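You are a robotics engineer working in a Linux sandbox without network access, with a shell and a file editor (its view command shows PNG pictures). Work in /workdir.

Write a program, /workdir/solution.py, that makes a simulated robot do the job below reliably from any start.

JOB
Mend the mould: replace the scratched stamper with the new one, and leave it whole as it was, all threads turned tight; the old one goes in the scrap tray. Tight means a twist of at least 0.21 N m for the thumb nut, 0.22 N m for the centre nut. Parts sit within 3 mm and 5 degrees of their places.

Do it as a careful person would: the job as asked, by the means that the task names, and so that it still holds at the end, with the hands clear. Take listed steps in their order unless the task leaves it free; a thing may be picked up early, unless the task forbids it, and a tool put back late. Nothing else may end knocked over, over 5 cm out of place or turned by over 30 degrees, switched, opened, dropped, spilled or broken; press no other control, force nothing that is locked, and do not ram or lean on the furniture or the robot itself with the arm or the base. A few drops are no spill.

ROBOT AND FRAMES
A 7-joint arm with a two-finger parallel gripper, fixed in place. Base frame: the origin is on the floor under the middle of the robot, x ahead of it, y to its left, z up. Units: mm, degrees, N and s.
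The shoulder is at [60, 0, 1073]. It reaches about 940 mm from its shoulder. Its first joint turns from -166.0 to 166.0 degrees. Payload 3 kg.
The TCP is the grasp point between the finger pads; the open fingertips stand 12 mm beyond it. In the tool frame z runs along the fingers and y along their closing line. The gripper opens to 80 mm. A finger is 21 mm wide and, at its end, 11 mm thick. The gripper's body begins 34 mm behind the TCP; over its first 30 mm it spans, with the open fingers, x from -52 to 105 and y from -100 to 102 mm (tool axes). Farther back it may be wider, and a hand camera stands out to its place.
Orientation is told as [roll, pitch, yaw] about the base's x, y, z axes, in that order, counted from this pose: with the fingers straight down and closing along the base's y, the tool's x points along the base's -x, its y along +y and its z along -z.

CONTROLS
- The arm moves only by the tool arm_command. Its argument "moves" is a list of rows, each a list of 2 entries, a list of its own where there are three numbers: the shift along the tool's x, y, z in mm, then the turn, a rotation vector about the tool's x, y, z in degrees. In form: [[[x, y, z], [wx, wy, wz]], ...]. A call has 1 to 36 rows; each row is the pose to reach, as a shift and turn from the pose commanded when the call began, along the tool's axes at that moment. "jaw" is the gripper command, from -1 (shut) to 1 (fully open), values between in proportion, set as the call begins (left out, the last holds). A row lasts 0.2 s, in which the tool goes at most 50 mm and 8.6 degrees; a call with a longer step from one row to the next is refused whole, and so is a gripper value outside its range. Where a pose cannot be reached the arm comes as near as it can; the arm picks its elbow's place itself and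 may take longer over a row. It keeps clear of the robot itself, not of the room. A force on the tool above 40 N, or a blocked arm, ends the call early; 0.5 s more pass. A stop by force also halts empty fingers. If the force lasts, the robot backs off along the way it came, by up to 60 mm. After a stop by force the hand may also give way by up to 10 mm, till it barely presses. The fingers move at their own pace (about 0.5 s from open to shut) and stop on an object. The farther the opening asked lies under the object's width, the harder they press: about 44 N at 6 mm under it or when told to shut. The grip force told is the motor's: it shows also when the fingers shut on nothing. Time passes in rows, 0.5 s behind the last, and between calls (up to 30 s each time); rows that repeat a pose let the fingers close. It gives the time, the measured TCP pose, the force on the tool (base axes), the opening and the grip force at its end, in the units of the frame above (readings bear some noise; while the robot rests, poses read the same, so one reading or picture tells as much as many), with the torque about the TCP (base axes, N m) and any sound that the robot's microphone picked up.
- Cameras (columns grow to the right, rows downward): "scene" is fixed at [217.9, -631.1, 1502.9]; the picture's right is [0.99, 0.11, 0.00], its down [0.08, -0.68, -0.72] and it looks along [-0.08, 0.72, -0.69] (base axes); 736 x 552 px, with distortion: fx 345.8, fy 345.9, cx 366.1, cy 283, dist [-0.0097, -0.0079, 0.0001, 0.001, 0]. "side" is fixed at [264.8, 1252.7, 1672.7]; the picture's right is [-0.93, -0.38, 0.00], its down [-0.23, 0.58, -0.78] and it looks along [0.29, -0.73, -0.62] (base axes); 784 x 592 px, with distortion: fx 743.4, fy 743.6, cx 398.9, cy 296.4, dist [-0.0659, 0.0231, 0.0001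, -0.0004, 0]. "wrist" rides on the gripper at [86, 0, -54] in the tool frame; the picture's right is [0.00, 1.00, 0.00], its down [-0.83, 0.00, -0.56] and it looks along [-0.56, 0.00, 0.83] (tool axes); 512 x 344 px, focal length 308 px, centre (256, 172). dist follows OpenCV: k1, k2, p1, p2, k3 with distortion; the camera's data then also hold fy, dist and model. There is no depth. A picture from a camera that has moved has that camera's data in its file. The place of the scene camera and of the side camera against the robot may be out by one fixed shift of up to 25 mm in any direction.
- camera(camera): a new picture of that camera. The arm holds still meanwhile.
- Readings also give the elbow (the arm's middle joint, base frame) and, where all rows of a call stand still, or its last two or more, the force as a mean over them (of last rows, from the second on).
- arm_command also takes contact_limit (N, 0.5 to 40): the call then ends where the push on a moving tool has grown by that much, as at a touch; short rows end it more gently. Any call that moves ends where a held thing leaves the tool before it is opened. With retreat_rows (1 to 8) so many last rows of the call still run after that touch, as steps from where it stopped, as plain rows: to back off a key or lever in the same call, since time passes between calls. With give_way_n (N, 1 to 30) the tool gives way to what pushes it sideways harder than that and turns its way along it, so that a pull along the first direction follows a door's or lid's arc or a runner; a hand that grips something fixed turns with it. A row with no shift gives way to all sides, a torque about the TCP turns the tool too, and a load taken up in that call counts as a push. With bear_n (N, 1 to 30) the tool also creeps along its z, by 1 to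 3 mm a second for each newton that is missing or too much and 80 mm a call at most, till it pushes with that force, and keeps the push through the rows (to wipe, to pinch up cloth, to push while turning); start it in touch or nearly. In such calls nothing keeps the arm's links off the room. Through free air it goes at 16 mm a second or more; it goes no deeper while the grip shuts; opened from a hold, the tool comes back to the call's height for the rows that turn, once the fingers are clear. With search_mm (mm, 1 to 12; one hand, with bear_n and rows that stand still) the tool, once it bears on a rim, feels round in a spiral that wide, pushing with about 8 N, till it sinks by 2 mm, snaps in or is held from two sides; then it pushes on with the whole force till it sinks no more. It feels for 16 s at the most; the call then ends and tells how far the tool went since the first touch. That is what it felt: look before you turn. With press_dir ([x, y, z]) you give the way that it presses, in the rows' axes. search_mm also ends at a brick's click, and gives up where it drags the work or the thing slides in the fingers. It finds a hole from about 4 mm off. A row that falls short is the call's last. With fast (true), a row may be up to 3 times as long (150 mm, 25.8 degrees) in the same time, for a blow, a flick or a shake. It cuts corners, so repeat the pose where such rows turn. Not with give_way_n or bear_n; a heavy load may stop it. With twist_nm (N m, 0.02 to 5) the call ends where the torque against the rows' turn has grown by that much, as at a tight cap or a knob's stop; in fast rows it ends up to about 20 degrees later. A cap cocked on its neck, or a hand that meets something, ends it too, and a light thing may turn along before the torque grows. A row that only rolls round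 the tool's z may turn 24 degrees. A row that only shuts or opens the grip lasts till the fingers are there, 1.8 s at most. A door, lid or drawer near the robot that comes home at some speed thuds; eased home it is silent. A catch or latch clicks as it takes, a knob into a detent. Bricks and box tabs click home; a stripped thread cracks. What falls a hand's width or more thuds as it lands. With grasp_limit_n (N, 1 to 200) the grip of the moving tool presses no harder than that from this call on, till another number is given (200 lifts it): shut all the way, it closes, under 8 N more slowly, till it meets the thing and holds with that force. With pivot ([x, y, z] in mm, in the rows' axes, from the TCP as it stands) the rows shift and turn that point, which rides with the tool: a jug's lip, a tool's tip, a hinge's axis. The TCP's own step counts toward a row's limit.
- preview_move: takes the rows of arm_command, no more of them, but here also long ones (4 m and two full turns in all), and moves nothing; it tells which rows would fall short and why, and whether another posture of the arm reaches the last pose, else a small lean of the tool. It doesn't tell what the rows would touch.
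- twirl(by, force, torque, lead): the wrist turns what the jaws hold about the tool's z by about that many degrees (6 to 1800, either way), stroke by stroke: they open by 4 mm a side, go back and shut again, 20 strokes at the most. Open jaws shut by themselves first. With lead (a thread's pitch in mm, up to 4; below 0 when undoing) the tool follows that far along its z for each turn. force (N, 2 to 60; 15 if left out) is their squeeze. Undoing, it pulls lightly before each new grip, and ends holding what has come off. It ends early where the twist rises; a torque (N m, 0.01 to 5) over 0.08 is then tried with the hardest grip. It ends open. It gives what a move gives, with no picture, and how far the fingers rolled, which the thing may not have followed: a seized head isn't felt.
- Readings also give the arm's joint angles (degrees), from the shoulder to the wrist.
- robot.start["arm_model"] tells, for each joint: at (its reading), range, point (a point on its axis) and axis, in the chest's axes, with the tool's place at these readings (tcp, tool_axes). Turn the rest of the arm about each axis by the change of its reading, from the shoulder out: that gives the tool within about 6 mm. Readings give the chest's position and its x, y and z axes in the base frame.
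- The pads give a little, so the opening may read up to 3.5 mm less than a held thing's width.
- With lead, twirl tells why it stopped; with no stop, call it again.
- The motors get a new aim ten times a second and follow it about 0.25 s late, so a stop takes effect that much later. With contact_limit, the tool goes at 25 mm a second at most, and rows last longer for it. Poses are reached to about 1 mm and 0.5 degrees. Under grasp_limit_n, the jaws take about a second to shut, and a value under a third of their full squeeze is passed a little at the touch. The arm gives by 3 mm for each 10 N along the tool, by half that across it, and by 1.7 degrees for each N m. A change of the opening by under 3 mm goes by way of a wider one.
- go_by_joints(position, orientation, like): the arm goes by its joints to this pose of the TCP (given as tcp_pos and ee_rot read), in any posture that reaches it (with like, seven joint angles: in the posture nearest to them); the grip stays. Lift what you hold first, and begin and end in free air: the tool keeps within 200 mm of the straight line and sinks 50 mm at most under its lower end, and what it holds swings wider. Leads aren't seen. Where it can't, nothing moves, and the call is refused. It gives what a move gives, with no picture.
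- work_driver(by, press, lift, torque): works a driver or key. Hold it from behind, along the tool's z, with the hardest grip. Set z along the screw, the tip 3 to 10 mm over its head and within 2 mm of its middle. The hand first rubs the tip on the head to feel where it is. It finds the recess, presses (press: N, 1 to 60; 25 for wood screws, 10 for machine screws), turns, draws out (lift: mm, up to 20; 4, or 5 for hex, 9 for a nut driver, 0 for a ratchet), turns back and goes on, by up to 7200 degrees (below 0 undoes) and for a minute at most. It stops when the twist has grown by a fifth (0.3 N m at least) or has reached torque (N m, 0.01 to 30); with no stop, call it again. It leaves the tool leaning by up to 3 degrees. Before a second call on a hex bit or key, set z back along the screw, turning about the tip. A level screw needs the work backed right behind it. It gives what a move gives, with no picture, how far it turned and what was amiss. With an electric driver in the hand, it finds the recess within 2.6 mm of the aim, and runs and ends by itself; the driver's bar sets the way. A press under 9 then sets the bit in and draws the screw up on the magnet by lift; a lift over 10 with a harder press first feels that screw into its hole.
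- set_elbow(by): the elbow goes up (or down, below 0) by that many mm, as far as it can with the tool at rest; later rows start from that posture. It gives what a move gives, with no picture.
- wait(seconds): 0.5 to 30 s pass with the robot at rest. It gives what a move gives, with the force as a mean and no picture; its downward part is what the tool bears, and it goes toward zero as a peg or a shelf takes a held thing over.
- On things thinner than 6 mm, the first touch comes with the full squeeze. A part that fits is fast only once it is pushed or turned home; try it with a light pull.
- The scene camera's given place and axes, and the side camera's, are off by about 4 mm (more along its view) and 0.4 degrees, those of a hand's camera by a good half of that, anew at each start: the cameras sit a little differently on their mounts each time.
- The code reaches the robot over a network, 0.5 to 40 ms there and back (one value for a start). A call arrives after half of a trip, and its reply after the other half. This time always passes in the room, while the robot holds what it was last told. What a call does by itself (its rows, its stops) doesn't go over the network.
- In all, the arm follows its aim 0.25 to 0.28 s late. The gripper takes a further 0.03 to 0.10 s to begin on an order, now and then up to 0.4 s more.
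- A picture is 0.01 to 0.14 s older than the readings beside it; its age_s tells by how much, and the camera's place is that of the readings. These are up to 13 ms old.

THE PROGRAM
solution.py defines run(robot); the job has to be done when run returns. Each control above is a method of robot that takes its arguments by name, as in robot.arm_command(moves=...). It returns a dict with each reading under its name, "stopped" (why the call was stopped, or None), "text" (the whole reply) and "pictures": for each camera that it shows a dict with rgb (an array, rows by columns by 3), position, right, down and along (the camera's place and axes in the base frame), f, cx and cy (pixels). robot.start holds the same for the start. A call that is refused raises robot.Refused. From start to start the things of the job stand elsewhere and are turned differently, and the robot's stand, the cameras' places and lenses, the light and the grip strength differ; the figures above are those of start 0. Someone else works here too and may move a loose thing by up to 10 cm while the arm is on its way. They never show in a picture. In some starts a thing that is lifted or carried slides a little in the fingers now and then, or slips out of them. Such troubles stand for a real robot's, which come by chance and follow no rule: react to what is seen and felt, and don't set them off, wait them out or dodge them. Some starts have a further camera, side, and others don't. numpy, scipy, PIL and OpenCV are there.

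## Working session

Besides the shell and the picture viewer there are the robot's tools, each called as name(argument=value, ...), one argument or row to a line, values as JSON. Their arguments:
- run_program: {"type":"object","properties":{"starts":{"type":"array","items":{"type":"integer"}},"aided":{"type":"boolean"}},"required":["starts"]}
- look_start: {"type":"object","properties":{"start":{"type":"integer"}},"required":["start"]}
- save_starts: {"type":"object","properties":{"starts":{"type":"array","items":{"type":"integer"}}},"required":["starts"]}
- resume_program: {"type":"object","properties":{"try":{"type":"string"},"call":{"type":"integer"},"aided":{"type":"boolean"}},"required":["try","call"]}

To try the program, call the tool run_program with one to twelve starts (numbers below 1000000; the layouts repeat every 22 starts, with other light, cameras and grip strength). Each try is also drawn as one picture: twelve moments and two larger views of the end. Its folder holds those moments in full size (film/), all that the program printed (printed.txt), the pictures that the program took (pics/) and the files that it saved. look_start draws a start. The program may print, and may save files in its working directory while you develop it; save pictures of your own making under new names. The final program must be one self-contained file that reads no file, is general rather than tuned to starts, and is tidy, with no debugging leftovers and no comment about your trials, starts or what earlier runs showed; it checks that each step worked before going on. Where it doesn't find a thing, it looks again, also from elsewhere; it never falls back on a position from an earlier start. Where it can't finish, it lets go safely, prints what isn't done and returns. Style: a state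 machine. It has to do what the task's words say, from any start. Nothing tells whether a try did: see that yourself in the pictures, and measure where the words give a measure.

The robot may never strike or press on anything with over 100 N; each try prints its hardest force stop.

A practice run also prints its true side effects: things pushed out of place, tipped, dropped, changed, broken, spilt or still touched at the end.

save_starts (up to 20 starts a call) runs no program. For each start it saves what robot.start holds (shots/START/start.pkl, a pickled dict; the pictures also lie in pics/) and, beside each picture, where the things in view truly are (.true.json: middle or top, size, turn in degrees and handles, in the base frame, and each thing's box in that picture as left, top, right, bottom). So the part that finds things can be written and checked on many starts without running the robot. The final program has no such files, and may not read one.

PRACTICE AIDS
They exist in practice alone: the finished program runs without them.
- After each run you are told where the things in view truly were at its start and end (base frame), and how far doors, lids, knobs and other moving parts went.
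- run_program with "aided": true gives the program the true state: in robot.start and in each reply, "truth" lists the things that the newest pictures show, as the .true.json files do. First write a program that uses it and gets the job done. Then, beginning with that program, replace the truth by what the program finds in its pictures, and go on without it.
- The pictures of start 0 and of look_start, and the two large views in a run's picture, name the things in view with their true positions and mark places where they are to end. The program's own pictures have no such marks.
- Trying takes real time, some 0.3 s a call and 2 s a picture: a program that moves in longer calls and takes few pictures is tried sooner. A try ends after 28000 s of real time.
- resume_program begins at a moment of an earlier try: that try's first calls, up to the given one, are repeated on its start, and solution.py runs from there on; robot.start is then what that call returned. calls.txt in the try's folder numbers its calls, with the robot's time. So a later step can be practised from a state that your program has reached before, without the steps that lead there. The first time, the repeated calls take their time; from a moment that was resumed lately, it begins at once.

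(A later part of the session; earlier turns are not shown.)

run_program(
  starts=[100,101,102,103,104,105,106,107],
)

```text
start 100: the program ran to its end; ended at 4084 s after 1435 calls; force stops 1, the hardest at 43 N; side effects: none; picture: runs/033_start100/film.png
truly, at the start (base frame, mm): stamper middle [570.0, 32.0, 746.0], turned -88.0 degrees; clamp ring middle [618.0, 350.0, 786.0], turned -90.0 degrees; thick washer middle [722.0, 350.0, 795.0], turned -90.0 degrees; thick washer middle [566.0, 440.0, 795.0], turned -90.0 degrees; thick washer middle [566.0, 260.0, 795.0], turned -90.0 degrees; thumb nut middle [722.0, 350.0, 807.0], turned -90.0 degrees; thumb nut middle [566.0, 440.0, 807.0], turned -90.0 degrees; thumb nut middle [566.0, 260.0, 807.0], turned -90.0 degrees; centre nut middle [618.0, 350.0, 801.0], turned -90.0 degrees; scratched stamper middle [618.0, 350.0, 786.0], turned -90.0 degrees; scrap tray top [820.0, 85.0, 744.0], turned -90.0 degrees
truly, at the end (base frame, mm): stamper middle [618.0, 350.0, 786.0], turned -58.0 degrees; clamp ring middle [618.0, 350.0, 786.0], turned -90.0 degrees; thick washer middle [722.0, 351.0, 795.0], turned -90.0 degrees; thick washer middle [566.0, 441.0, 795.0], turned -135.0 degrees; thick washer middle [567.0, 260.0, 795.0], turned -90.0 degrees; thumb nut middle [722.0, 350.0, 807.0], turned -176.0 degrees; thumb nut middle [566.0, 440.0, 807.0], turned -41.0 degrees; thumb nut middle [566.0, 260.0, 807.0], turned 137.0 degrees; centre nut middle [618.0, 350.0, 801.0], turned 51.0 degrees; scratched stamper middle [818.0, 84.0, 750.0], turned -90.0 degrees; scrap tray top [820.0, 85.0, 744.0], turned -90.0 degrees; leaflet middle [924.0, 481.0, 873.0], turned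 -85.0 degrees; scrap tray middle [820.0, 85.0, 751.0], turned -90.0 degrees
UNSCREW_CENTRE_NUT: the part has slipped out of the fingers
UNSCREW_CENTRE_NUT: the arm was stopped: stopped in row 27: the force on the tool passed its limit at 43 N (the readings are from after the stop); the commanded pose is now the measured one
UNSCREW_CENTRE_NUT: the fingers met something on their way down
SCREW_ON_CENTRE_NUT: the thread of the centre nut does not take
SCREW_ON_CENTRE_NUT: the part has slipped out of the fingers
SCREW_ON_CENTRE_NUT: the part has slipped out of the fingers
SCREW_ON_THUMB_NUTS: the part has slipped out of the fingers
The mould is mended.

start 101: the program ran to its end; ended at 1404 s after 803 calls; force stops 0; side effects: none; picture: runs/033_start101/film.png
truly, at the start (base frame, mm): stamper middle [569.0, 157.0, 746.0], turned 103.0 degrees; clamp ring middle [618.0, 400.0, 786.0], turned -90.0 degrees; thick washer middle [722.0, 400.0, 795.0], turned -90.0 degrees; thick washer middle [566.0, 490.0, 795.0], turned -90.0 degrees; thick washer middle [566.0, 310.0, 795.0], turned -90.0 degrees; thumb nut middle [722.0, 400.0, 807.0], turned -90.0 degrees; thumb nut middle [566.0, 490.0, 807.0], turned -90.0 degrees; thumb nut middle [566.0, 310.0, 807.0], turned -90.0 degrees; centre nut middle [618.0, 400.0, 801.0], turned -90.0 degrees; scratched stamper middle [618.0, 400.0, 786.0], turned -90.0 degrees; scrap tray top [820.0, 135.0, 744.0], turned -90.0 degrees
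truly, at the end (base frame, mm): stamper middle [618.0, 399.0, 786.0], turned 103.0 degrees; clamp ring middle [619.0, 400.0, 786.0], turned -90.0 degrees; thick washer middle [722.0, 399.0, 795.0], turned -90.0 degrees; thick washer middle [566.0, 489.0, 795.0], turned -90.0 degrees; thick washer middle [566.0, 310.0, 795.0], turned -120.0 degrees; thumb nut middle [722.0, 400.0, 807.0], turned 98.0 degrees; thumb nut middle [566.0, 490.0, 807.0], turned -26.0 degrees; thumb nut middle [566.0, 310.0, 807.0], turned -155.0 degrees; centre nut middle [618.0, 400.0, 801.0], turned -136.0 degrees; scratched stamper middle [818.0, 135.0, 750.0], turned -105.0 degrees; scrap tray top [820.0, 135.0, 744.0], turned -90.0 degrees; leaflet middle [967.0, 528.0, 873.0], turned -80.0 degrees; scrap tray middle [820.0, 135.0, 751.0], turned -90.0 degrees
The mould is mended.

start 102: the program ran to its end; ended at 1476 s after 868 calls; force stops 0; side effects: none; picture: runs/033_start102/film.png
truly, at the start (base frame, mm): stamper middle [418.0, 250.0, 746.0], turned -93.0 degrees; clamp ring middle [468.0, 500.0, 786.0], turned -90.0 degrees; thick washer middle [572.0, 500.0, 795.0], turned -90.0 degrees; thick washer middle [416.0, 590.0, 795.0], turned -90.0 degrees; thick washer middle [416.0, 410.0, 795.0], turned -90.0 degrees; thumb nut middle [572.0, 500.0, 807.0], turned -90.0 degrees; thumb nut middle [416.0, 590.0, 807.0], turned -90.0 degrees; thumb nut middle [416.0, 410.0, 807.0], turned -90.0 degrees; centre nut middle [468.0, 500.0, 801.0], turned -90.0 degrees; scratched stamper middle [468.0, 500.0, 786.0], turned -90.0 degrees; scrap tray top [670.0, 235.0, 744.0], turned -90.0 degrees; scrap tray middle [670.0, 235.0, 751.0], turned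 -90.0 degrees
truly, at the end (base frame, mm): stamper middle [468.0, 500.0, 786.0], turned -78.0 degrees; clamp ring middle [469.0, 500.0, 786.0], turned -90.0 degrees; thick washer middle [572.0, 499.0, 795.0], turned -100.0 degrees; thick washer middle [417.0, 590.0, 795.0], turned -90.0 degrees; thick washer middle [416.0, 409.0, 795.0], turned -105.0 degrees; thumb nut middle [572.0, 500.0, 807.0], turned -49.0 degrees; thumb nut middle [416.0, 590.0, 807.0], turned -28.0 degrees; thumb nut middle [416.0, 410.0, 807.0], turned -25.0 degrees; centre nut middle [468.0, 500.0, 801.0], turned -137.0 degrees; scratched stamper middle [668.0, 233.0, 750.0], turned -105.0 degrees; scrap tray top [670.0, 235.0, 744.0], turned -90.0 degrees; leaflet middle [772.0, 582.0, 873.0], turned -89.0 degrees; scrap tray middle [670.0, 235.0, 751.0], turned -90.0 degrees
UNSCREW_THUMB_NUTS: the part has slipped out of the fingers
LIFT_RING: the part has slipped out of the fingers
SCREW_ON_CENTRE_NUT: the fingers hold 0 mm in place of 38 mm
The mould is mended.

start 103: the program ran to its end; ended at 1390 s after 774 calls; force stops 0; side effects: none; picture: runs/033_start103/film.png
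truly, at the start (base frame, mm): stamper middle [543.0, 85.0, 746.0], turned -99.0 degrees; clamp ring middle [618.0, 350.0, 786.0], turned -90.0 degrees; thick washer middle [722.0, 350.0, 795.0], turned -90.0 degrees; thick washer middle [566.0, 440.0, 795.0], turned -90.0 degrees; thick washer middle [566.0, 260.0, 795.0], turned -90.0 degrees; thumb nut middle [722.0, 350.0, 807.0], turned -90.0 degrees; thumb nut middle [566.0, 440.0, 807.0], turned -90.0 degrees; thumb nut middle [566.0, 260.0, 807.0], turned -90.0 degrees; centre nut middle [618.0, 350.0, 801.0], turned -90.0 degrees; scratched stamper middle [618.0, 350.0, 786.0], turned -90.0 degrees; scrap tray top [820.0, 85.0, 744.0], turned -90.0 degrees
truly, at the end (base frame, mm): stamper middle [618.0, 350.0, 786.0], turned -83.0 degrees; clamp ring middle [618.0, 351.0, 786.0], turned -90.0 degrees; thick washer middle [722.0, 350.0, 795.0], turned -90.0 degrees; thick washer middle [566.0, 440.0, 795.0], turned -119.0 degrees; thick washer middle [566.0, 259.0, 795.0], turned -90.0 degrees; thumb nut middle [722.0, 350.0, 807.0], turned -167.0 degrees; thumb nut middle [566.0, 440.0, 807.0], turned -71.0 degrees; thumb nut middle [566.0, 260.0, 807.0], turned -128.0 degrees; centre nut middle [618.0, 350.0, 801.0], turned 127.0 degrees; scratched stamper middle [818.0, 86.0, 750.0], turned -105.0 degrees; scrap tray top [820.0, 85.0, 744.0], turned -90.0 degrees; leaflet middle [912.0, 492.0, 873.0], turned -93.0 degrees; scrap tray middle [820.0, 85.0, 751.0], turned -90.0 degrees
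The mould is mended.

start 104: the program ran to its end; ended at 1413 s after 811 calls; force stops 0; side effects: none; picture: runs/033_start104/film.png
truly, at the start (base frame, mm): stamper middle [488.0, 214.0, 746.0], turned 77.0 degrees; clamp ring middle [568.0, 450.0, 786.0], turned -90.0 degrees; thick washer middle [672.0, 450.0, 795.0], turned -90.0 degrees; thick washer middle [516.0, 540.0, 795.0], turned -90.0 degrees; thick washer middle [516.0, 360.0, 795.0], turned -90.0 degrees; thumb nut middle [672.0, 450.0, 807.0], turned -90.0 degrees; thumb nut middle [516.0, 540.0, 807.0], turned -90.0 degrees; thumb nut middle [516.0, 360.0, 807.0], turned -90.0 degrees; centre nut middle [568.0, 450.0, 801.0], turned -90.0 degrees; scratched stamper middle [568.0, 450.0, 786.0], turned -90.0 degrees; scrap tray top [770.0, 185.0, 744.0], turned -90.0 degrees
truly, at the end (base frame, mm): stamper middle [569.0, 450.0, 786.0], turned 77.0 degrees; clamp ring middle [569.0, 450.0, 786.0], turned -90.0 degrees; thick washer middle [672.0, 450.0, 795.0], turned -105.0 degrees; thick washer middle [517.0, 540.0, 795.0], turned -89.0 degrees; thick washer middle [516.0, 360.0, 795.0], turned -120.0 degrees; thumb nut middle [672.0, 450.0, 807.0], turned 38.0 degrees; thumb nut middle [516.0, 540.0, 807.0], turned -142.0 degrees; thumb nut middle [516.0, 360.0, 807.0], turned -67.0 degrees; centre nut middle [568.0, 450.0, 801.0], turned -158.0 degrees; scratched stamper middle [771.0, 184.0, 750.0], turned -120.0 degrees; scrap tray top [770.0, 185.0, 744.0], turned -90.0 degrees; leaflet middle [858.0, 567.0, 873.0], turned -77.0 degrees; scrap tray middle [770.0, 185.0, 751.0], turned -90.0 degrees
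The mould is mended.

start 105: the program ran to its end; ended at 1410 s after 796 calls; force stops 0; side effects: none; picture: runs/033_start105/film.png
truly, at the start (base frame, mm): stamper middle [449.0, 103.0, 746.0], turned 50.0 degrees; clamp ring middle [518.0, 350.0, 786.0], turned -90.0 degrees; thick washer middle [622.0, 350.0, 795.0], turned -90.0 degrees; thick washer middle [466.0, 440.0, 795.0], turned -90.0 degrees; thick washer middle [466.0, 260.0, 795.0], turned -90.0 degrees; thumb nut middle [622.0, 350.0, 807.0], turned -90.0 degrees; thumb nut middle [466.0, 440.0, 807.0], turned -90.0 degrees; thumb nut middle [466.0, 260.0, 807.0], turned -90.0 degrees; centre nut middle [518.0, 350.0, 801.0], turned -90.0 degrees; scratched stamper middle [518.0, 350.0, 786.0], turned -90.0 degrees; scrap tray top [720.0, 85.0, 744.0], turned -90.0 degrees; scrap tray middle [720.0, 85.0, 751.0], turned -90.0 degrees
truly, at the end (base frame, mm): stamper middle [519.0, 350.0, 786.0], turned 65.0 degrees; clamp ring middle [519.0, 350.0, 786.0], turned -90.0 degrees; thick washer middle [622.0, 350.0, 795.0], turned -120.0 degrees; thick washer middle [466.0, 439.0, 795.0], turned -59.0 degrees; thick washer middle [466.0, 259.0, 795.0], turned -69.0 degrees; thumb nut middle [622.0, 350.0, 807.0], turned 108.0 degrees; thumb nut middle [466.0, 440.0, 807.0], turned -83.0 degrees; thumb nut middle [466.0, 260.0, 807.0], turned -77.0 degrees; centre nut middle [518.0, 350.0, 801.0], turned 123.0 degrees; scratched stamper middle [719.0, 84.0, 750.0], turned -90.0 degrees; scrap tray top [720.0, 85.0, 744.0], turned -90.0 degrees; leaflet middle [848.0, 489.0, 873.0], turned -90.0 degrees; scrap tray middle [720.0, 85.0, 751.0], turned -90.0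 degrees
The mould is mended.

start 106: the program ran to its end; ended at 1425 s after 789 calls; force stops 0; side effects: none; picture: runs/033_start106/film.png
truly, at the start (base frame, mm): stamper middle [554.0, 161.0, 746.0], turned -113.0 degrees; clamp ring middle [618.0, 400.0, 786.0], turned -90.0 degrees; thick washer middle [722.0, 400.0, 795.0], turned -90.0 degrees; thick washer middle [566.0, 490.0, 795.0], turned -90.0 degrees; thick washer middle [566.0, 310.0, 795.0], turned -90.0 degrees; thumb nut middle [722.0, 400.0, 807.0], turned -90.0 degrees; thumb nut middle [566.0, 490.0, 807.0], turned -90.0 degrees; thumb nut middle [566.0, 310.0, 807.0], turned -90.0 degrees; centre nut middle [618.0, 400.0, 801.0], turned -90.0 degrees; scratched stamper middle [618.0, 400.0, 786.0], turned -90.0 degrees; scrap tray top [820.0, 135.0, 744.0], turned -90.0 degrees
truly, at the end (base frame, mm): stamper middle [618.0, 400.0, 786.0], turned -100.0 degrees; clamp ring middle [618.0, 400.0, 786.0], turned -90.0 degrees; thick washer middle [722.0, 400.0, 795.0], turned -90.0 degrees; thick washer middle [567.0, 490.0, 795.0], turned -90.0 degrees; thick washer middle [566.0, 310.0, 795.0], turned -105.0 degrees; thumb nut middle [722.0, 400.0, 807.0], turned -1.0 degrees; thumb nut middle [566.0, 490.0, 807.0], turned -68.0 degrees; thumb nut middle [566.0, 310.0, 807.0], turned -159.0 degrees; centre nut middle [618.0, 400.0, 801.0], turned -140.0 degrees; scratched stamper middle [821.0, 135.0, 750.0], turned -90.0 degrees; scrap tray top [821.0, 135.0, 744.0], turned -90.0 degrees; leaflet middle [932.0, 577.0, 873.0], turned -109.0 degrees; scrap tray middle [821.0, 135.0, 751.0], turned -90.0 degrees
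The mould is mended.

start 107: the program ran to its end; ended at 1385 s after 786 calls; force stops 0; side effects: none; picture: runs/033_start107/film.png
truly, at the start (base frame, mm): stamper middle [496.0, 181.0, 746.0], turned 84.0 degrees; clamp ring middle [568.0, 400.0, 786.0], turned -90.0 degrees; thick washer middle [672.0, 400.0, 795.0], turned -90.0 degrees; thick washer middle [516.0, 490.0, 795.0], turned -90.0 degrees; thick washer middle [516.0, 310.0, 795.0], turned -90.0 degrees; thumb nut middle [672.0, 400.0, 807.0], turned -90.0 degrees; thumb nut middle [516.0, 490.0, 807.0], turned -90.0 degrees; thumb nut middle [516.0, 310.0, 807.0], turned -90.0 degrees; centre nut middle [568.0, 400.0, 801.0], turned -90.0 degrees; scratched stamper middle [568.0, 400.0, 786.0], turned -90.0 degrees; scrap tray top [770.0, 135.0, 744.0], turned -90.0 degrees
truly, at the end (base frame, mm): stamper middle [568.0, 400.0, 786.0], turned 84.0 degrees; clamp ring middle [568.0, 400.0, 786.0], turned -90.0 degrees; thick washer middle [672.0, 399.0, 795.0], turned -90.0 degrees; thick washer middle [517.0, 490.0, 795.0], turned -60.0 degrees; thick washer middle [516.0, 309.0, 795.0], turned -60.0 degrees; thumb nut middle [672.0, 400.0, 807.0], turned 84.0 degrees; thumb nut middle [516.0, 490.0, 807.0], turned 129.0 degrees; thumb nut middle [516.0, 310.0, 807.0], turned -152.0 degrees; centre nut middle [568.0, 400.0, 801.0], turned -59.0 degrees; scratched stamper middle [769.0, 134.0, 750.0], turned -119.0 degrees; scrap tray top [770.0, 135.0, 744.0], turned -90.0 degrees; leaflet middle [859.0, 493.0, 873.0], turned -102.0 degrees; scrap tray middle [770.0, 135.0, 751.0], turned -90.0 degrees
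The mould is mended.
```

```bash
cd /workdir; ls; cmp solution.py final_v1.py && echo same; wc solution.py; ls -d tries/* 2>/dev/null | tail -5
```

```text
__pycache__
ba.py
ba2.py
build.sh
dev1.py
dev2.py
dev3.py
dev4.py
dev5.py
dev6.py
e.py
ed.py
ev.sh
ex.py
final_v1.py
lay.py
lg.sh
lib.py
mos.py
ortho.py
pics
rs.sh
runs
sh.py
shots
solution.py
src
start0
t1.py
t10.py
t11.py
t12.py
t13.py
t14.py
t15.py
t16.py
t17.py
t2.py
t3.py
t4.py
t5.py
t6.py
t7.py
t8.py
t9.py
tg.py
vw.py
xlib.py
same
  2164  12060 103228 solution.py
```

```bash
cd /workdir; ls runs | tail -12; ls runs/*033* | head -30; 
```

```text
032_start50
032_start54
032_start57
032_start61
033_start100
033_start101
033_start102
033_start103
033_start104
033_start105
033_start106
033_start107
runs/033_start100:
calls.txt
film
film.png
pics
printed.txt
solution.py

runs/033_start101:
calls.txt
film
film.png
pics
printed.txt
solution.py

runs/033_start102:
calls.txt
film
film.png
pics
printed.txt
solution.py

runs/033_start103:
calls.txt
film
film.png
pics
printed.txt
```

```bash
cd /workdir; sed -n 1,760p solution.py
```

```text
"""Mend the mould: swap the scratched stamper for the new one and build the mould up again.

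The job is a state machine (class Job). All places come from the pictures; the constants are
the dimensions of the robot and of the parts. Units: mm, degrees, N, N m.
"""
from collections import Counter, deque
from contextlib import suppress
from copy import copy
from dataclasses import dataclass, replace
from enum import Enum, auto
from functools import lru_cache
from itertools import chain, product

import cv2
import numpy as np
from scipy.ndimage import map_coordinates
from scipy.optimize import least_squares
from scipy.spatial.transform import Rotation


class Trouble(Exception):
    """A step did not work; it may be tried again."""


class Dropped(Trouble):
    """The held part has left the fingers."""


class OutOfReach(Trouble):
    """The arm has come to the end of a joint's range."""


class GiveUp(Exception):
    """The job cannot be finished."""


# ---------------------------------------------------------------- geometry

UP = np.array([0.0, 0.0, 1.0])
FINGERS_DOWN = np.diag([-1.0, 1.0, -1.0])
SHOULDER = np.array([60.0, 0.0, 1073.0])
WRIST_REACH = (235.0, 719.0)    # least and greatest distance from the shoulder to the wrist
WRIST_BACK, WRIST_ASIDE = 207.0, 88.0   # from the TCP to the wrist, along and across the tool
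UPPER_ARM, FOREARM, FOREARM_KINK = 326.6, 392.8, 12.1
LEAST_BEND = (-22.0, 5.0)       # of the wrist, with the tool steep and with it leaning far
ROLL_RANGE = (-100.0, 190.0)    # the tool's yaw against the arm's bearing that the last joint allows


def norm(v):
    return np.linalg.norm(v, axis=-1)


def turn(vector):
    return Rotation.from_rotvec(vector, degrees=True).as_matrix()


def turn_z(angle):
    return turn(np.multiply.outer(angle, UP))


def turn_vector(rot):
    return Rotation.from_matrix(rot).as_rotvec(degrees=True)


def wrap(angle, lowest=-180.0, period=360.0):
    return (angle - lowest) % period + lowest


def direction(angle):
    a = np.radians(angle)
    return np.stack([np.cos(a), np.sin(a), np.zeros_like(a)], axis=-1)


def angle_of(v):
    return np.degrees(np.arctan2(v[..., 1], v[..., 0]))


def at_height(pos, z):
    return np.array([pos[0], pos[1], z])


def apart(a, b):
    """The level distance between places."""
    return norm(np.asarray(a)[..., :2] - np.asarray(b)[..., :2])


def bearing(pos):
    return angle_of(pos - SHOULDER)


def tilt_of(rot):
    return np.degrees(np.arccos(min(1.0, abs(rot[2, 2]))))


def aligning(axis, goal=UP):
    """The least turn that brings an axis into a direction."""
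    sideways = np.cross(axis, goal)
    return turn(sideways / (norm(sideways) + 1e-9) * np.degrees(np.arctan2(norm(sideways), axis @ goal)))


def tool_rotation(yaw, lean=0.0):
    """Fingers down, turned by yaw; lean tips them forward, away from the hand camera."""
    return turn_z(yaw) @ turn([0.0, -lean, 0.0]) @ FINGERS_DOWN


def tool_yaw(rot):
    return angle_of(rot[:, 1]) - 90.0


def tool_roll(pos, rot):
    return wrap(tool_yaw(rot) - bearing(pos), np.mean(ROLL_RANGE) - 180.0)


def wrist_distance(pos, rot):
    to_wrist = pos - WRIST_BACK * rot[:, 2] - SHOULDER
    along = to_wrist @ rot[:, 2]
    return np.hypot(norm(to_wrist - along * rot[:, 2]) - WRIST_ASIDE, along)


def wrist_bend(pos, rot):
    """The angle from the forearm down to the tool, in the arm's plane with the elbow up."""
    to_wrist = pos - WRIST_BACK * rot[:, 2] - SHOULDER
    pitch = np.arctan2(-rot[2, 2], rot[:, 2] @ direction(angle_of(to_wrist)))
    out, down = norm(to_wrist[:2]) - WRIST_ASIDE * np.sin(pitch), WRIST_ASIDE * np.cos(pitch) - to_wrist[2]
    span = np.hypot(out, down)
    at_wrist = np.arccos(np.clip((span ** 2 + FOREARM ** 2 - UPPER_ARM ** 2) / (2 * span * FOREARM), -1.0, 1.0))
    return np.degrees(pitch - np.arctan2(down, out) - at_wrist) - FOREARM_KINK


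def excess_reach(pos, rot):
    """How far a pose has to be drawn in toward the robot to be in easy reach."""
    return 1.1 * max(0.0, wrist_distance(pos, rot) - WRIST_REACH[1] + 8.0)


def reachable(pos, rot, margin=8.0):
    return (WRIST_REACH[0] < wrist_distance(pos, rot) < WRIST_REACH[1] - margin
            and ROLL_RANGE[0] <= tool_roll(pos, rot) <= ROLL_RANGE[1]
            and wrist_bend(pos, rot) > np.interp(tilt_of(rot), (25.0, 50.0), LEAST_BEND))


# ---------------------------------------------------------------- the arm

ROW_TIME, MAX_ROWS = 0.2, 36
MAX_TURN, MAX_ROLL = 8.0, 23.0  # for each row
FIRM, HARDEST = 30, 200         # grips, N; with the first, one finger alone cannot trip the force stop
READING_VARIANCE = 0.65 ** 2
FEELING = {"contact_limit", "twist_nm", "bear_n"}   # options under which a call may end early


class Arm:
    """Moves the tool to poses in the base frame.

    The arm follows its commanded pose more closely than single readings tell, so that pose is
    carried along from call to call, and the readings are averaged into it.
    """

    def __init__(self, robot):
        self.robot = robot
        self.reading = robot.start
        self.held_width = None
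        self.restart_estimate()

    @property
    def width(self):
        return self.reading["gripper_width"]

    def measured(self):
        rot = Rotation.from_euler("xyz", self.reading["ee_rot"], degrees=True).as_matrix()
        return np.array(self.reading["tcp_pos"], float), rot @ FINGERS_DOWN

    def restart_estimate(self):
        self.pos, self.rot = self.measured()
        self.variance = READING_VARIANCE * np.eye(3)
        self.samples = 1

    def fuse_reading(self):
        pos, rot = self.measured()
        if norm(pos - self.pos) > 4.0 or norm(turn_vector(self.rot.T @ rot)) > 1.5:
            return self.restart_estimate()
        gain = self.variance @ np.linalg.inv(self.variance + READING_VARIANCE * np.eye(3))
        self.pos = self.pos + gain @ (pos - self.pos)
        self.variance = self.variance - gain @ self.variance + 1e-3 * np.eye(3)
        self.samples = min(self.samples + 1, 20)
        self.rot = self.rot @ turn(turn_vector(self.rot.T @ rot) / self.samples)

    def send(self, poses, bound=False, **options):
        """Runs rows given as poses, and tells whether a touch or a twist ended them early.

        bound says that the hand grips something fixed, so that its readings are strained.
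        """
        rows, before = [], np.zeros(3)
        for pos, rot in poses:
            vector = turn_vector(self.rot.T @ rot)
            if norm(vector - before) > 180.0:
                vector = vector * (1.0 - 360.0 / norm(vector))
            rows.append([(self.rot.T @ (pos - self.pos)).round(4).tolist(), vector.round(4).tolist()])
            before = vector
        last, start = self.reading, self.pos
        self.reading = self.robot.arm_command(moves=rows, **options)
        text, stopped = self.reading["text"], self.reading["stopped"]
        way = poses[-1][0] - start
        if stopped and "on the row's line" in text and norm(way) > 1.0 and norm(before) < 1.0:
            way = way / norm(way)
            self.pos = start + way * ((self.measured()[0] - start) @ way)
            self.variance = self.variance + READING_VARIANCE * np.outer(way, way)
        elif stopped or "out of reach" in text or {"bear_n", "give_way_n"} & set(options):
            self.restart_estimate()
        else:
            self.pos, self.rot = poses[-1]
            if not bound and norm(np.subtract(self.reading["tcp_pos"], last["tcp_pos"])) > 0.3:
                self.fuse_reading()
        if self.held_width and ("left the tool" in text or self.width < self.held_width - 5.0):
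            self.held_width = None
            raise Dropped("the part has slipped out of the fingers")
        if stopped and ("passed its limit" in text or not FEELING & set(options)):
            raise Trouble(f"the arm was stopped: {stopped}")
        if "out of reach" in text and norm(self.pos - poses[-1][0]) > 3.0 and not stopped:
            raise OutOfReach("a pose was out of reach")
        return bool(stopped)

    def is_wound_up(self):
        """Whether the first joint has drifted far from the tool's bearing."""
        return abs(self.reading["joint angles"][0] - bearing(self.pos)) > 70.0

    def go_home(self):
        """Goes by the joints to the pose and the posture that the arm had at the start."""
        start = self.robot.start
        self.reading = self.robot.go_by_joints(position=start["tcp_pos"], orientation=start["ee_rot"],
                                               like=start["joint angles"])
        self.restart_estimate()

    def run(self, poses, **options):
        return any(self.send(poses[first:first + MAX_ROWS], **options) for first in range(0, len(poses), MAX_ROWS))

    def line(self, pos, rot):
        """The straight way to a pose, turning the way round that the last joint allows.

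        It gives the poses at shares of the way, and the angle turned in all.
        """
        start, yaw = self.pos, tool_yaw(self.rot)
        swing = wrap(bearing(pos) - bearing(start)) + tool_roll(pos, rot) - tool_roll(start, self.rot)
        slant = turn_z(-yaw) @ self.rot
        change = turn_vector(slant.T @ turn_z(-yaw - swing) @ rot)
        return (lambda t: (start + t * (pos - start), turn_z(yaw + t * swing) @ slant @ turn(t * change)),
                abs(swing) + norm(change))

    @staticmethod
    def shares(rows, gentle=True):
        """The shares of a way at which so many rows end, with a soft start and stop."""
        count = max(1, int(np.ceil(rows)))
        steps = np.r_[0.4, np.ones(count - 1), 0.45, 0.15] if gentle and count > 2 else np.ones(count)
        return np.cumsum(steps) / steps.sum()

    def move(self, pos, rot=None, speed=220.0, pause=0, **options):
        way, angle = self.line(pos, self.rot if rot is None else rot)
        rows = max(norm(pos - self.pos) / (speed * ROW_TIME), angle / MAX_TURN)
        return self.run([way(t) for t in np.r_[np.zeros(pause), self.shares(rows, speed > 50.0)]], **options)

    def bearing_down(self, force):
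        """The options of a call during which the tool presses straight down."""
        return {"bear_n": force, "press_dir": (self.rot.T @ -UP).round(4).tolist()}

    def rise(self, z, **options):
        if self.pos[2] < z - 0.5:
            return self.move(at_height(self.pos, z), **options)
        return False

    def feel(self, z, force=4.0, speed=6.0, **options):
        """Goes slowly straight up or down to a height; true if it met something on the way."""
        return self.move(at_height(self.pos, z), speed=speed, contact_limit=force, **options)

    def spin(self, angle, lead=0.0, step=MAX_ROLL, **options):
        """Turns clockwise about the upright through the TCP, sinking by lead for each turn."""
        rolls = tilt_of(self.rot) < 1.0
        down = self.rot[:, 2] if rolls else -UP
        count = int(np.ceil(abs(angle) / min(step, MAX_ROLL if rolls else MAX_TURN)))
        return self.run([(self.pos + down * lead * a / 360.0, turn(down * a) @ self.rot)
                         for a in np.linspace(0.0, angle, count + 1)[1:]], **options)

    def loads(self):
        """The force on the resting tool, and the torque about the upright."""
        self.send([(self.pos, self.rot)] * 3, bound=True)
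        return np.array(self.reading.get("mean force", self.reading["force"])), self.reading["ft_torque"][2]

    @staticmethod
    def jaw(width):
        return float(np.clip(width / 40.0 - 1.0, -1.0, 1.0))

    def set_jaw(self, width, **options):
        """Works the fingers, and waits till they have come to rest."""
        self.held_width = None
        for _ in range(4):
            before = self.width
            self.send([(self.pos, self.rot)] * 3, bound=True, jaw=self.jaw(width), **options)
            pressing = width == 0 and self.reading["finger_force"] > 10.0
            if abs(self.width - width) < 1.5 or pressing or abs(self.width - before) < 0.2:
                break

    def grip(self, width, force=HARDEST):
        """Shuts the fingers on something that is that wide."""
        for limit in sorted({min(force, FIRM), force}):
            self.set_jaw(0, grasp_limit_n=limit)
        if not -3.5 < self.width - width < 2.0:
            raise Trouble(f"the fingers hold {self.width:.0f} mm in place of {width:.0f} mm")
        self.held_width = self.width

# ---------------------------------------------------------------- the parts

def circle(radius, count, z=0.0, at=(0.0, 0.0)):
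    return radius * direction(np.arange(count) * 360.0 / count) + [at[0], at[1], z]


def grid(centre, half, step):
    """Level places in a square round a centre, as rows by columns by 3."""
    ticks = np.arange(-half, half + step / 2, step)
    x, y = np.meshgrid(ticks, ticks, indexing="ij")
    return np.stack([x, y, np.zeros_like(x)], axis=-1) + centre


class Shape:
    """What a camera sees of a rigid thing: its round edges, and spots of known colour.

    A rim is (radius, z, face, wall, centre): face is 1 for a top edge and -1 for a bottom edge;
    wall is 1 for an outer wall, -1 for a wide bore, and 0 for a narrow one that hides its wall.
    """

    def __init__(self, rims, spots):
        points, outward, faces, walls = [], [], [], []
        for radius, z, face, wall, at in rims:
            count = 3 * int(5.4 * np.sqrt(radius))
            points.append(circle(radius, count, z, at))
            outward.append(circle(1.0, count))
            faces.append(np.full(count, face))
            walls.append(np.full(count, wall))
        self.points, outward = np.vstack(points), np.vstack(outward)
        self.tangents = np.cross(UP, outward)
        self.faces = np.concatenate(faces)[:, None] * UP
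        self.walls = np.concatenate(walls)[:, None] * outward
        self.spots = spots

    def moved(self, pos, rot):
        other = copy(self)
        other.points = pos + self.points @ rot.T
        other.tangents, other.faces, other.walls = (v @ rot.T for v in (self.tangents, self.faces, self.walls))
        other.spots = [(colour, pos + spots @ rot.T) for colour, spots in self.spots]
        return other


def top_rims(bore, radius, top, at=(0.0, 0.0), bevel=0.55):
    return [(radius, top - bevel, 1, 1, at), (bore, top, 1, 0, at)]


def bottom_rims(bore, radius, bottom, bevel=0.55):
    return [(radius, bottom + bevel, -1, 1, (0.0, 0.0)), (bore, bottom, -1, 0, (0.0, 0.0))]


def ring_rims(z, face):
    return [(RING_OUTER, z, face, 1, (0.0, 0.0)), (RING_INNER, z, face, -1, (0.0, 0.0))]


def body_spots(colour, radius, *heights):
    return [(colour, np.vstack([circle(radius, 8, z) for z in heights]))]


@dataclass(eq=False)
class Kind:
    """A kind of part. Its frame has the origin at its middle and z along its axis."""
    name: str
    height: float
    tubes: list         # its solid, as (bore radius, radius, bottom, top)
    shape: Shape
    width: float        # between the fingers
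    grip_at: float      # the TCP's height over its middle
< truncated lines 374-490 >
...[picture.get("dist", []), np.zeros(5)][:5]
        rgb = picture["rgb"].astype(np.float32)
        self.tone = cv2.GaussianBlur(np.sqrt(rgb), (0, 0), 0.7)
        self.clear = np.zeros(rgb.shape[:2], np.float32)
        self.clear[3:-3, 3:-3] = 1.0
        if hand:
            self.mask_fingers(*hand)
        red, green, blue = np.moveaxis(np.log(cv2.GaussianBlur(rgb, (0, 0), 1.0) + 2.0), 2, 0)
        self.light, self.warmth, self.green = np.exp(green), red - blue, green - (red + blue) / 2
        self.colours = self.sort_colours(self.light / bench[0], self.warmth - bench[1], self.green)
        self.fields = {}

    def mask_fingers(self, pos, rot, width):
        outline = [(x, width / 2 + out, z) for x in (-9.0, 9.0)
                   for out, z in ((0, 11), (12, 11), (0, -10), (15, -6), (30, -24), (10, -34), (38, -34))]
        for side in (1, -1):
            self.mask(pos + (np.array(outline) * [1, side, 1]) @ rot.T)

    def mask(self, points):
        """Leaves out the part of the picture that a convex thing hides."""
        points = points[self.is_ahead(points)]
        if len(points):
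            hull = cv2.convexHull(np.round(self.project(points)).astype(np.int32))
            cv2.fillConvexPoly(self.clear, hull, 0.0)
            cv2.polylines(self.clear, [hull], True, 0.0, 5)

    def is_ahead(self, points):
        return (points - self.pos) @ self.axes[:, 2] > 0.35 * norm(points - self.pos)

    @staticmethod
    def sort_colours(light, warmth, green):
        plain = ramp(abs(green - 0.05), 0.16, 0.10)
        return {"bench": ramp(abs(warmth), 0.19, 0.11) * ramp(light, 0.42, 0.55) * ramp(light, 1.9, 1.6) * plain,
                "steel": ramp(warmth, 0.06, 0.16) * ramp(warmth, 0.72, 0.58) * ramp(light, 0.3, 0.42) * plain,
                "paper": ramp(warmth, 0.08, 0.16) * ramp(warmth, 0.5, 0.42) * ramp(light, 1.15, 1.3) * plain,
                "blue": ramp(warmth, -0.2, -0.36),
                "brass": ramp(warmth, 0.85, 1.15) * ramp(green, 0.1, 0.22) * ramp(green, 1.0, 0.8),
                "red": ramp(warmth, 0.7, 1.0) * ramp(green, -0.1, -0.22),
                "black": ramp(light, 0.52, 0.36) * ramp(warmth, -0.45, -0.3) * ramp(warmth, 1.0, 0.7)}

    def project(self, points):
        local = (points - self.pos) @ self.axes
        ahead = local[..., 2:] > 0.35 * norm(local)[..., None]
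        flat = np.where(ahead, local[..., :2] / np.maximum(local[..., 2:], 1e-3), 9.0)
        if self.lens.any():
            k1, k2, p1, p2, k3 = self.lens
            x, y = flat[..., 0], flat[..., 1]
            r2 = np.minimum(x * x + y * y, 2.5)
            scale = 1 + r2 * (k1 + r2 * (k2 + r2 * k3))
            flat = np.stack([x * scale + 2 * p1 * x * y + p2 * (r2 + 2 * x * x),
                             y * scale + 2 * p2 * x * y + p1 * (r2 + 2 * y * y)], axis=-1)
        return flat * self.focus + self.middle

    @staticmethod
    def read(image, pixels):
        """The nearest pixels' values; outside of the picture, those at its border."""
        rows = np.clip(pixels[..., 1] + 0.5, 0, image.shape[0] - 1).astype(np.intp)
        columns = np.clip(pixels[..., 0] + 0.5, 0, image.shape[1] - 1).astype(np.intp)
        return image[rows, columns]

    def colour_at(self, colour, points):
        """How much these places have a colour, and whether they are in the picture."""
        pixels = self.project(points)
        seen = self.read(self.clear, pixels)
        return self.read(self.colours[colour], pixels) * seen, seen

    def edge_field(self, blur):
        """The edges' strength (0 to 1) and doubled direction as complex numbers."""
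        if blur not in self.fields:
            dx, dy = (cv2.Sobel(self.tone, cv2.CV_32F, *order, scale=0.125) for order in ((1, 0), (0, 1)))
            xx, yy, xy = (dx * dx).sum(2), (dy * dy).sum(2), (dx * dy).sum(2)
            field = np.dstack([yy - xx, -2 * xy]) * (self.clear / (xx + yy + 0.05))[..., None]
            if blur:
                field = cv2.GaussianBlur(field, (0, 0), blur) * np.hypot(1.0, blur / 1.5)
            self.fields[blur] = (field[..., 0] + 1j * field[..., 1]).astype(np.complex64)
        return self.fields[blur]

    def outline(self, shape, pos, rot, every=1):
        """A shape's edges at poses: pixels, directions as complex numbers, and weights.

        An edge against the background counts in full, one between two seen surfaces less.
        """
        points = shape.points[::every]
        eye = np.einsum("...i,...ij->...j", self.pos - pos, rot)
        face, wall = (eye @ side[::every].T > (points * side[::every]).sum(1) for side in (shape.faces, shape.walls))
        weight = np.where(face & wall, 0.35, face | wall)
        pixels, beside = (self.project(pos[..., None, :] + p @ np.swapaxes(rot, -1, -2))
                          for p in (points, points + 0.1 * shape.tangents[::every]))
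        along = (beside - pixels) @ [1.0, 1j] + 1e-9
        return pixels, along / abs(along), weight

    def match(self, shape, pos, rot, blur=0.0):
        """How well a shape at poses agrees with the picture: (edges, colours, share in view)."""
        pixels, along, weight = self.outline(shape, pos, rot, every=3)
        seen = (weight * self.read(self.clear, pixels)).sum(-1)
        edges = (weight * (self.read(self.edge_field(blur), pixels) * np.conj(along) ** 2).real).sum(-1)
        colours = 0.0
        for colour, spots in shape.spots:
            values, spots_seen = self.colour_at(colour, pos[..., None, :] + spots @ np.swapaxes(rot, -1, -2))
            colours = colours + values.sum(-1) / np.maximum(spots_seen.sum(-1), 1.0) / len(shape.spots)
        return edges / np.maximum(seen, 1.0), colours, seen / weight.sum(-1)

    def nearest_edges(self, pixels, normals, reach):
        """The way from pixels along normals to the edge near each, and whether there is one."""
        ticks = np.arange(-reach - 1.0, reach + 1.01, 0.25)
        samples = pixels[:, None] + ticks[:, None] * normals[:, None]
        profile = np.stack([map_coordinates(self.tone[..., k], [samples[..., 1], samples[..., 0]], order=1)
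                            for k in range(3)], axis=-1)
        slope, ticks = norm(profile[:, 4:] - profile[:, :-4]), ticks[2:-2]
        peaks = np.zeros_like(slope)
        peaks[:, 1:-1] = slope[:, 1:-1] * (slope[:, 1:-1] >= np.maximum(slope[:, 2:], slope[:, :-2]))
        best = np.argmax(peaks * np.exp(-(ticks / reach) ** 2), axis=1)
        strength = peaks[np.arange(len(best)), best]
        share = np.clip(slope - 0.7 * strength[:, None], 0.0, None) * (abs(ticks - ticks[best, None]) < 1.1)
        offset = (share * ticks).sum(1) / (share.sum(1) + 1e-9)
        clear = self.read(self.clear, samples[:, 0]) * self.read(self.clear, samples[:, -1])
        return offset, ramp(strength, 0.15, 0.45) * clear


def agreement(views, shape, pos, rot, blur=0.0, needs=0.6):
    """From 0 to 1, how well a shape at poses fits the pictures; needs is the share to be in view."""
    total = shown = 0.0
    for view in views:
        edges, colours, seen = view.match(shape, pos, rot, blur)
        seen = np.minimum(seen / needs, 1.0)
        total = total + seen * (0.35 * edges + 0.25 * colours + 0.4 * edges * colours)
        shown = shown + seen
    return total / np.maximum(shown, 0.5 + 0.5 * len(views))


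def peaks(places, scores, count, gap, least):
    """The places, this far apart, with the highest scores, and these scores."""
    found = []
    while len(found) < count and len(scores) and scores.max() > least:
        found.append((places[scores.argmax()], scores.max()))
        scores = np.where(apart(places, found[-1][0]) <= gap, least, scores)
    return found


def in_batches(measure, places):
    return np.concatenate([measure(batch) for batch in np.array_split(places, len(places) // 1500 + 1)])


def best_places(views, shape, places, count, gap, blur):
    """The places, this far apart, where an upright shape fits best, with their agreement."""
    colour, spots = shape.spots[0]
    tinted = in_batches(lambda batch: sum(view.colour_at(colour, batch[:, None] + spots[::4])[0].mean(1)
                                          for view in views), places)
    places = places[np.argsort(-tinted)[:min(15000, np.count_nonzero(tinted > 0.2))]]
    scores = in_batches(lambda batch: agreement(views, shape, batch, np.eye(3), blur), places)
    return peaks(places, scores, count, gap, 0.15)


def search_pose(views, shape, pos, rot, shift, tilt, needs=0.6, count=600):
    """Looks round a pose for the one that fits best, by drawing ever closer guesses.

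    shift (x, y, z) and tilt (about the shape's x, y, z) are how far off the pose may be.
    """
    rng = np.random.default_rng(0)
    spread = np.r_[shift, tilt].astype(float)
    guesses = rng.uniform(-1.0, 1.0, (3 * count, 6)) * spread * rng.uniform(0.3, 1.0, (3 * count, 1))
    guesses[0] = 0.0
    for blur in (4.0, 4.0, 3.0, 3.0, 2.0, 2.0, 2.0, 1.0, 1.0, 1.0):
        scores = agreement(views, shape, pos + guesses[:, :3], rot @ turn(guesses[:, 3:]), blur, needs)
        best = guesses[np.argsort(-scores)[:count // 15]]
        steps = best[rng.integers(len(best), size=count)] - best[rng.integers(len(best), size=count)]
        steps = steps * rng.uniform(0.1, 0.9, (count, 1)) + rng.normal(0.0, 0.12 * blur, (count, 6))
        guesses = np.clip(np.vstack([best, best[rng.integers(len(best), size=count)] + steps]), -spread, spread)
    return pos + best[0, :3], rot @ turn(best[0, 3:])


def fit_edges(views, shape, poses, spread, reaches=(3.0, 2.0, 1.5, 1.5)):
    """Finds the numbers x for which a shape's edges lie on those in the pictures.

    poses(x) gives the shape's pose for each view; spread is how far each number may be from 0.
    """
    def outlines(x):
        return [view.outline(shape, *pose) for view, pose in zip(views, poses(x * spread))]

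    x = np.zeros(len(spread))
    for reach in reaches:
        lines = outlines(x)
        normals = [np.stack([-along.imag, along.real], axis=1) for _, along, _ in lines]
        found = [view.nearest_edges(line[0], normal, reach) for view, line, normal in zip(views, lines, normals)]
        offset = np.concatenate([f[0] for f in found])
        weight = np.concatenate([f[1] * line[2] ** 2 for f, line in zip(found, lines)])
        slopes = np.stack([np.concatenate([((moved[0] - line[0]) * normal).sum(1) for moved, line, normal
                                           in zip(outlines(x + 1e-3 * unit), lines, normals)]) / 1e-3
                           for unit in np.eye(len(x))], axis=1)
        step = np.zeros(len(x))
        for scale in reach * np.array([1.0, 0.6, 0.4, 0.3, 0.3]):
            robust = weight / (1.0 + ((offset - slopes @ step) / scale) ** 2)
            step = np.linalg.solve(slopes.T @ (robust[:, None] * slopes) + np.eye(len(x)),
                                   slopes.T @ (robust * offset) - x)
        x = x + step
    return x * spread


def fit_pose(views, shape, pos, rot, shift, tilt):
    """Refines a pose that is right to a few pixels; shift and tilt as for search_pose."""
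    x = fit_edges(views, shape, lambda x: [(pos + x[:3], rot @ turn(x[3:]))] * len(views),
                  np.r_[shift, tilt] + 1e-3)
    return pos + x[:3], rot @ turn(x[3:])


def find_pose(views, shape, pos, rot, shift, tilt, needs=0.6):
    """The pose of a shape near a guess, and its agreement with the pictures."""
    starts = (pos, rot), search_pose(views, shape, pos, rot, shift, tilt, needs)
    fits = [fit_pose(views, shape, *start, np.minimum(shift, 5.0), np.minimum(tilt, 5.0)) for start in starts]
    return max(((*fit, float(agreement(views, shape, *fit, 0.0, needs))) for fit in fits), key=lambda fit: fit[2])


def collar_evidence(view, pos, rot):
    """Over 0 if a picture shows a thumb nut's collar where a pose has it in sight, else under 0."""
    pixels, along, weight = view.outline(COLLAR, pos, rot)
    rim, eye = COLLAR.points, (view.pos - pos) @ rot
    if eye[2] > HEAD_BOTTOM:
        passing = rim + (eye - rim) * (HEAD_BOTTOM - rim[:, 2:]) / (eye[2] - rim[:, 2:])
        weight = weight * (norm(passing[:, :2]) > THUMB_NUT.radius + 1.0)
    in_sight = weight * view.read(view.clear, pixels) > 0
    edges = (view.read(view.edge_field(1.0), pixels) * np.conj(along) ** 2).real[in_sight]
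    return in_sight.mean() * (np.percentile(edges, 35) - 0.18) if in_sight.any() else 0.0


def stands_out(view, kind, places):
    """How much more of a part's colour there is at places than round them."""
    colour = kind.shape.spots[0][0]
    patch, around = (view.colour_at(colour, places[..., None, :] + circle(k * kind.radius, 12))[0].mean(-1)
                     for k in (0.45, 1.7))
    return patch - around


def credit(views, kind, pos):
    """On its side the centre nut mirrors the bench and fits its shape less well, but it stands out."""
    if kind is not CENTRE_NUT:
        return 0.0
    return 0.3 * ramp(np.mean([stands_out(view, kind, pos) for view in views]), 0.52, 0.7)


def tumbled_pose(views, kind, guess):
    """The pose of a part that lies near a place in whatever posture, and its agreement."""
    if kind.small:
        starts = [(np.eye(3), 25.0)] + [(turn(tip * direction(angle)), 30.0) for tip, step in
                                        ((180.0, 360), (90.0, 45), (45.0, 60), (135.0, 90))
                                        for angle in range(0, 360, step)]
        shift = (14, 14, 22)
    else:
        starts = [(np.eye(3), 6.0)] + [(turn(14.0 * direction(angle)), 13.0) for angle in range(0, 360, 60)]
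        shift = (30, 30, 35)
    fits = []
    for rot, tilt in starts:
        fits.append(find_pose(views, kind.shape, guess, rot, shift, (tilt, tilt, 0)))
        if fits[-1][2] > 0.8:
            break
    pos, rot, score = max(fits, key=lambda fit: fit[2])
    if kind is not THUMB_NUT:
        return pos, rot @ FINGERS_DOWN if rot[2, 2] < 0.0 else rot, score
    ends = [(pos, rot, score), find_pose(views, kind.shape, pos + (8.0 + HEAD_BOTTOM) * rot[:, 2],
                                         rot @ FINGERS_DOWN, (3, 3, 3), (8, 8, 0))]
    return max(ends, key=lambda fit: 0.3 * fit[2] + sum(collar_evidence(view, *fit[:2]) for view in views))


def mould_guesses(views):
    """The places within reach that look most like the mould's face, the best first."""
    places = grid(at_height(SHOULDER, 0.0), 900.0, 12.0).reshape(-1, 3)
    places = places[abs(apart(places, SHOULDER) - 620.0) < 280.0]
    places = np.vstack([places + z * UP for z in np.arange(SHOULDER[2] - 460.0, SHOULDER[2] - 120.0, 20.0)])
    found = [guess for view in views for guess in best_places([view], MOULD_FROM_AFAR, places, 2, 150.0, 2.0)]
    found = [search_pose(views, MOULD_FROM_AFAR, pos, np.eye(3), (60, 60, 50), (0, 0, 0), count=150)[0]
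             for pos, _ in found] + [pos for pos, _ in found]
    scores = [sum(agreement([view], MOULD_FROM_AFAR, pos, np.eye(3), 2.0) ** 2 for view in views) for pos in found]
```

View /workdir/runs/033_start100/film.png

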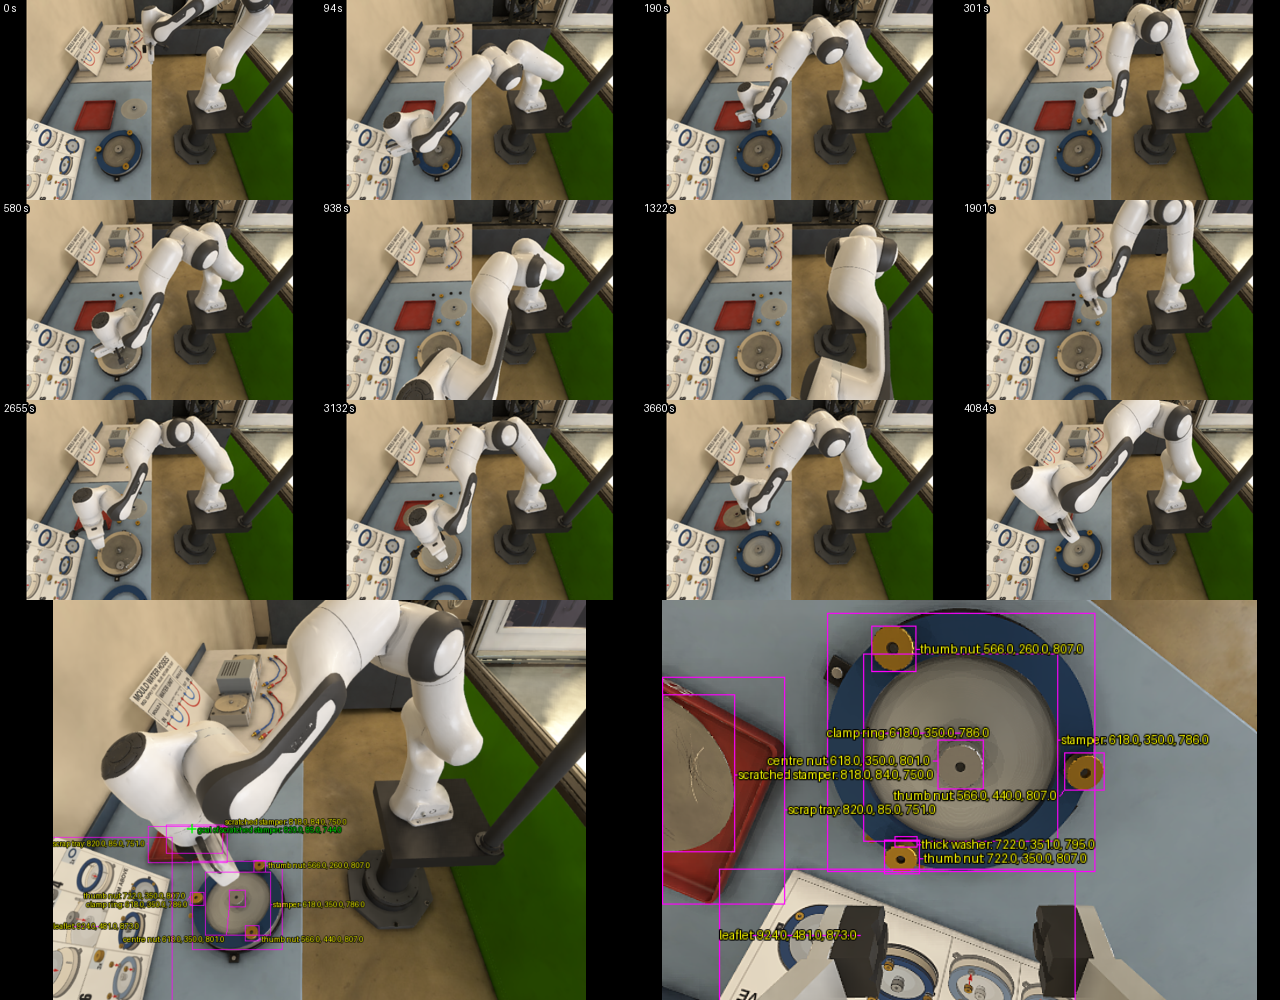

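```bash
cd /workdir; cat runs/033_start100/printed.txt; wc -l runs/033_start100/calls.txt; ls runs/033_start100/pics | wc -l; head -5 runs/033_start100/calls.txt
```

```text
UNSCREW_CENTRE_NUT: the part has slipped out of the fingers
UNSCREW_CENTRE_NUT: the arm was stopped: stopped in row 27: the force on the tool passed its limit at 43 N (the readings are from after the stop); the commanded pose is now the measured one
UNSCREW_CENTRE_NUT: the fingers met something on their way down
SCREW_ON_CENTRE_NUT: the thread of the centre nut does not take
SCREW_ON_CENTRE_NUT: the part has slipped out of the fingers
SCREW_ON_CENTRE_NUT: the part has slipped out of the fingers
SCREW_ON_THUMB_NUTS: the part has slipped out of the fingers
The mould is mended.
1435 runs/033_start100/calls.txt
690
1 8.0 s arm_command
2 8.1 s camera
3 11.1 s arm_command
4 11.2 s camera
5 14.3 s arm_command
```

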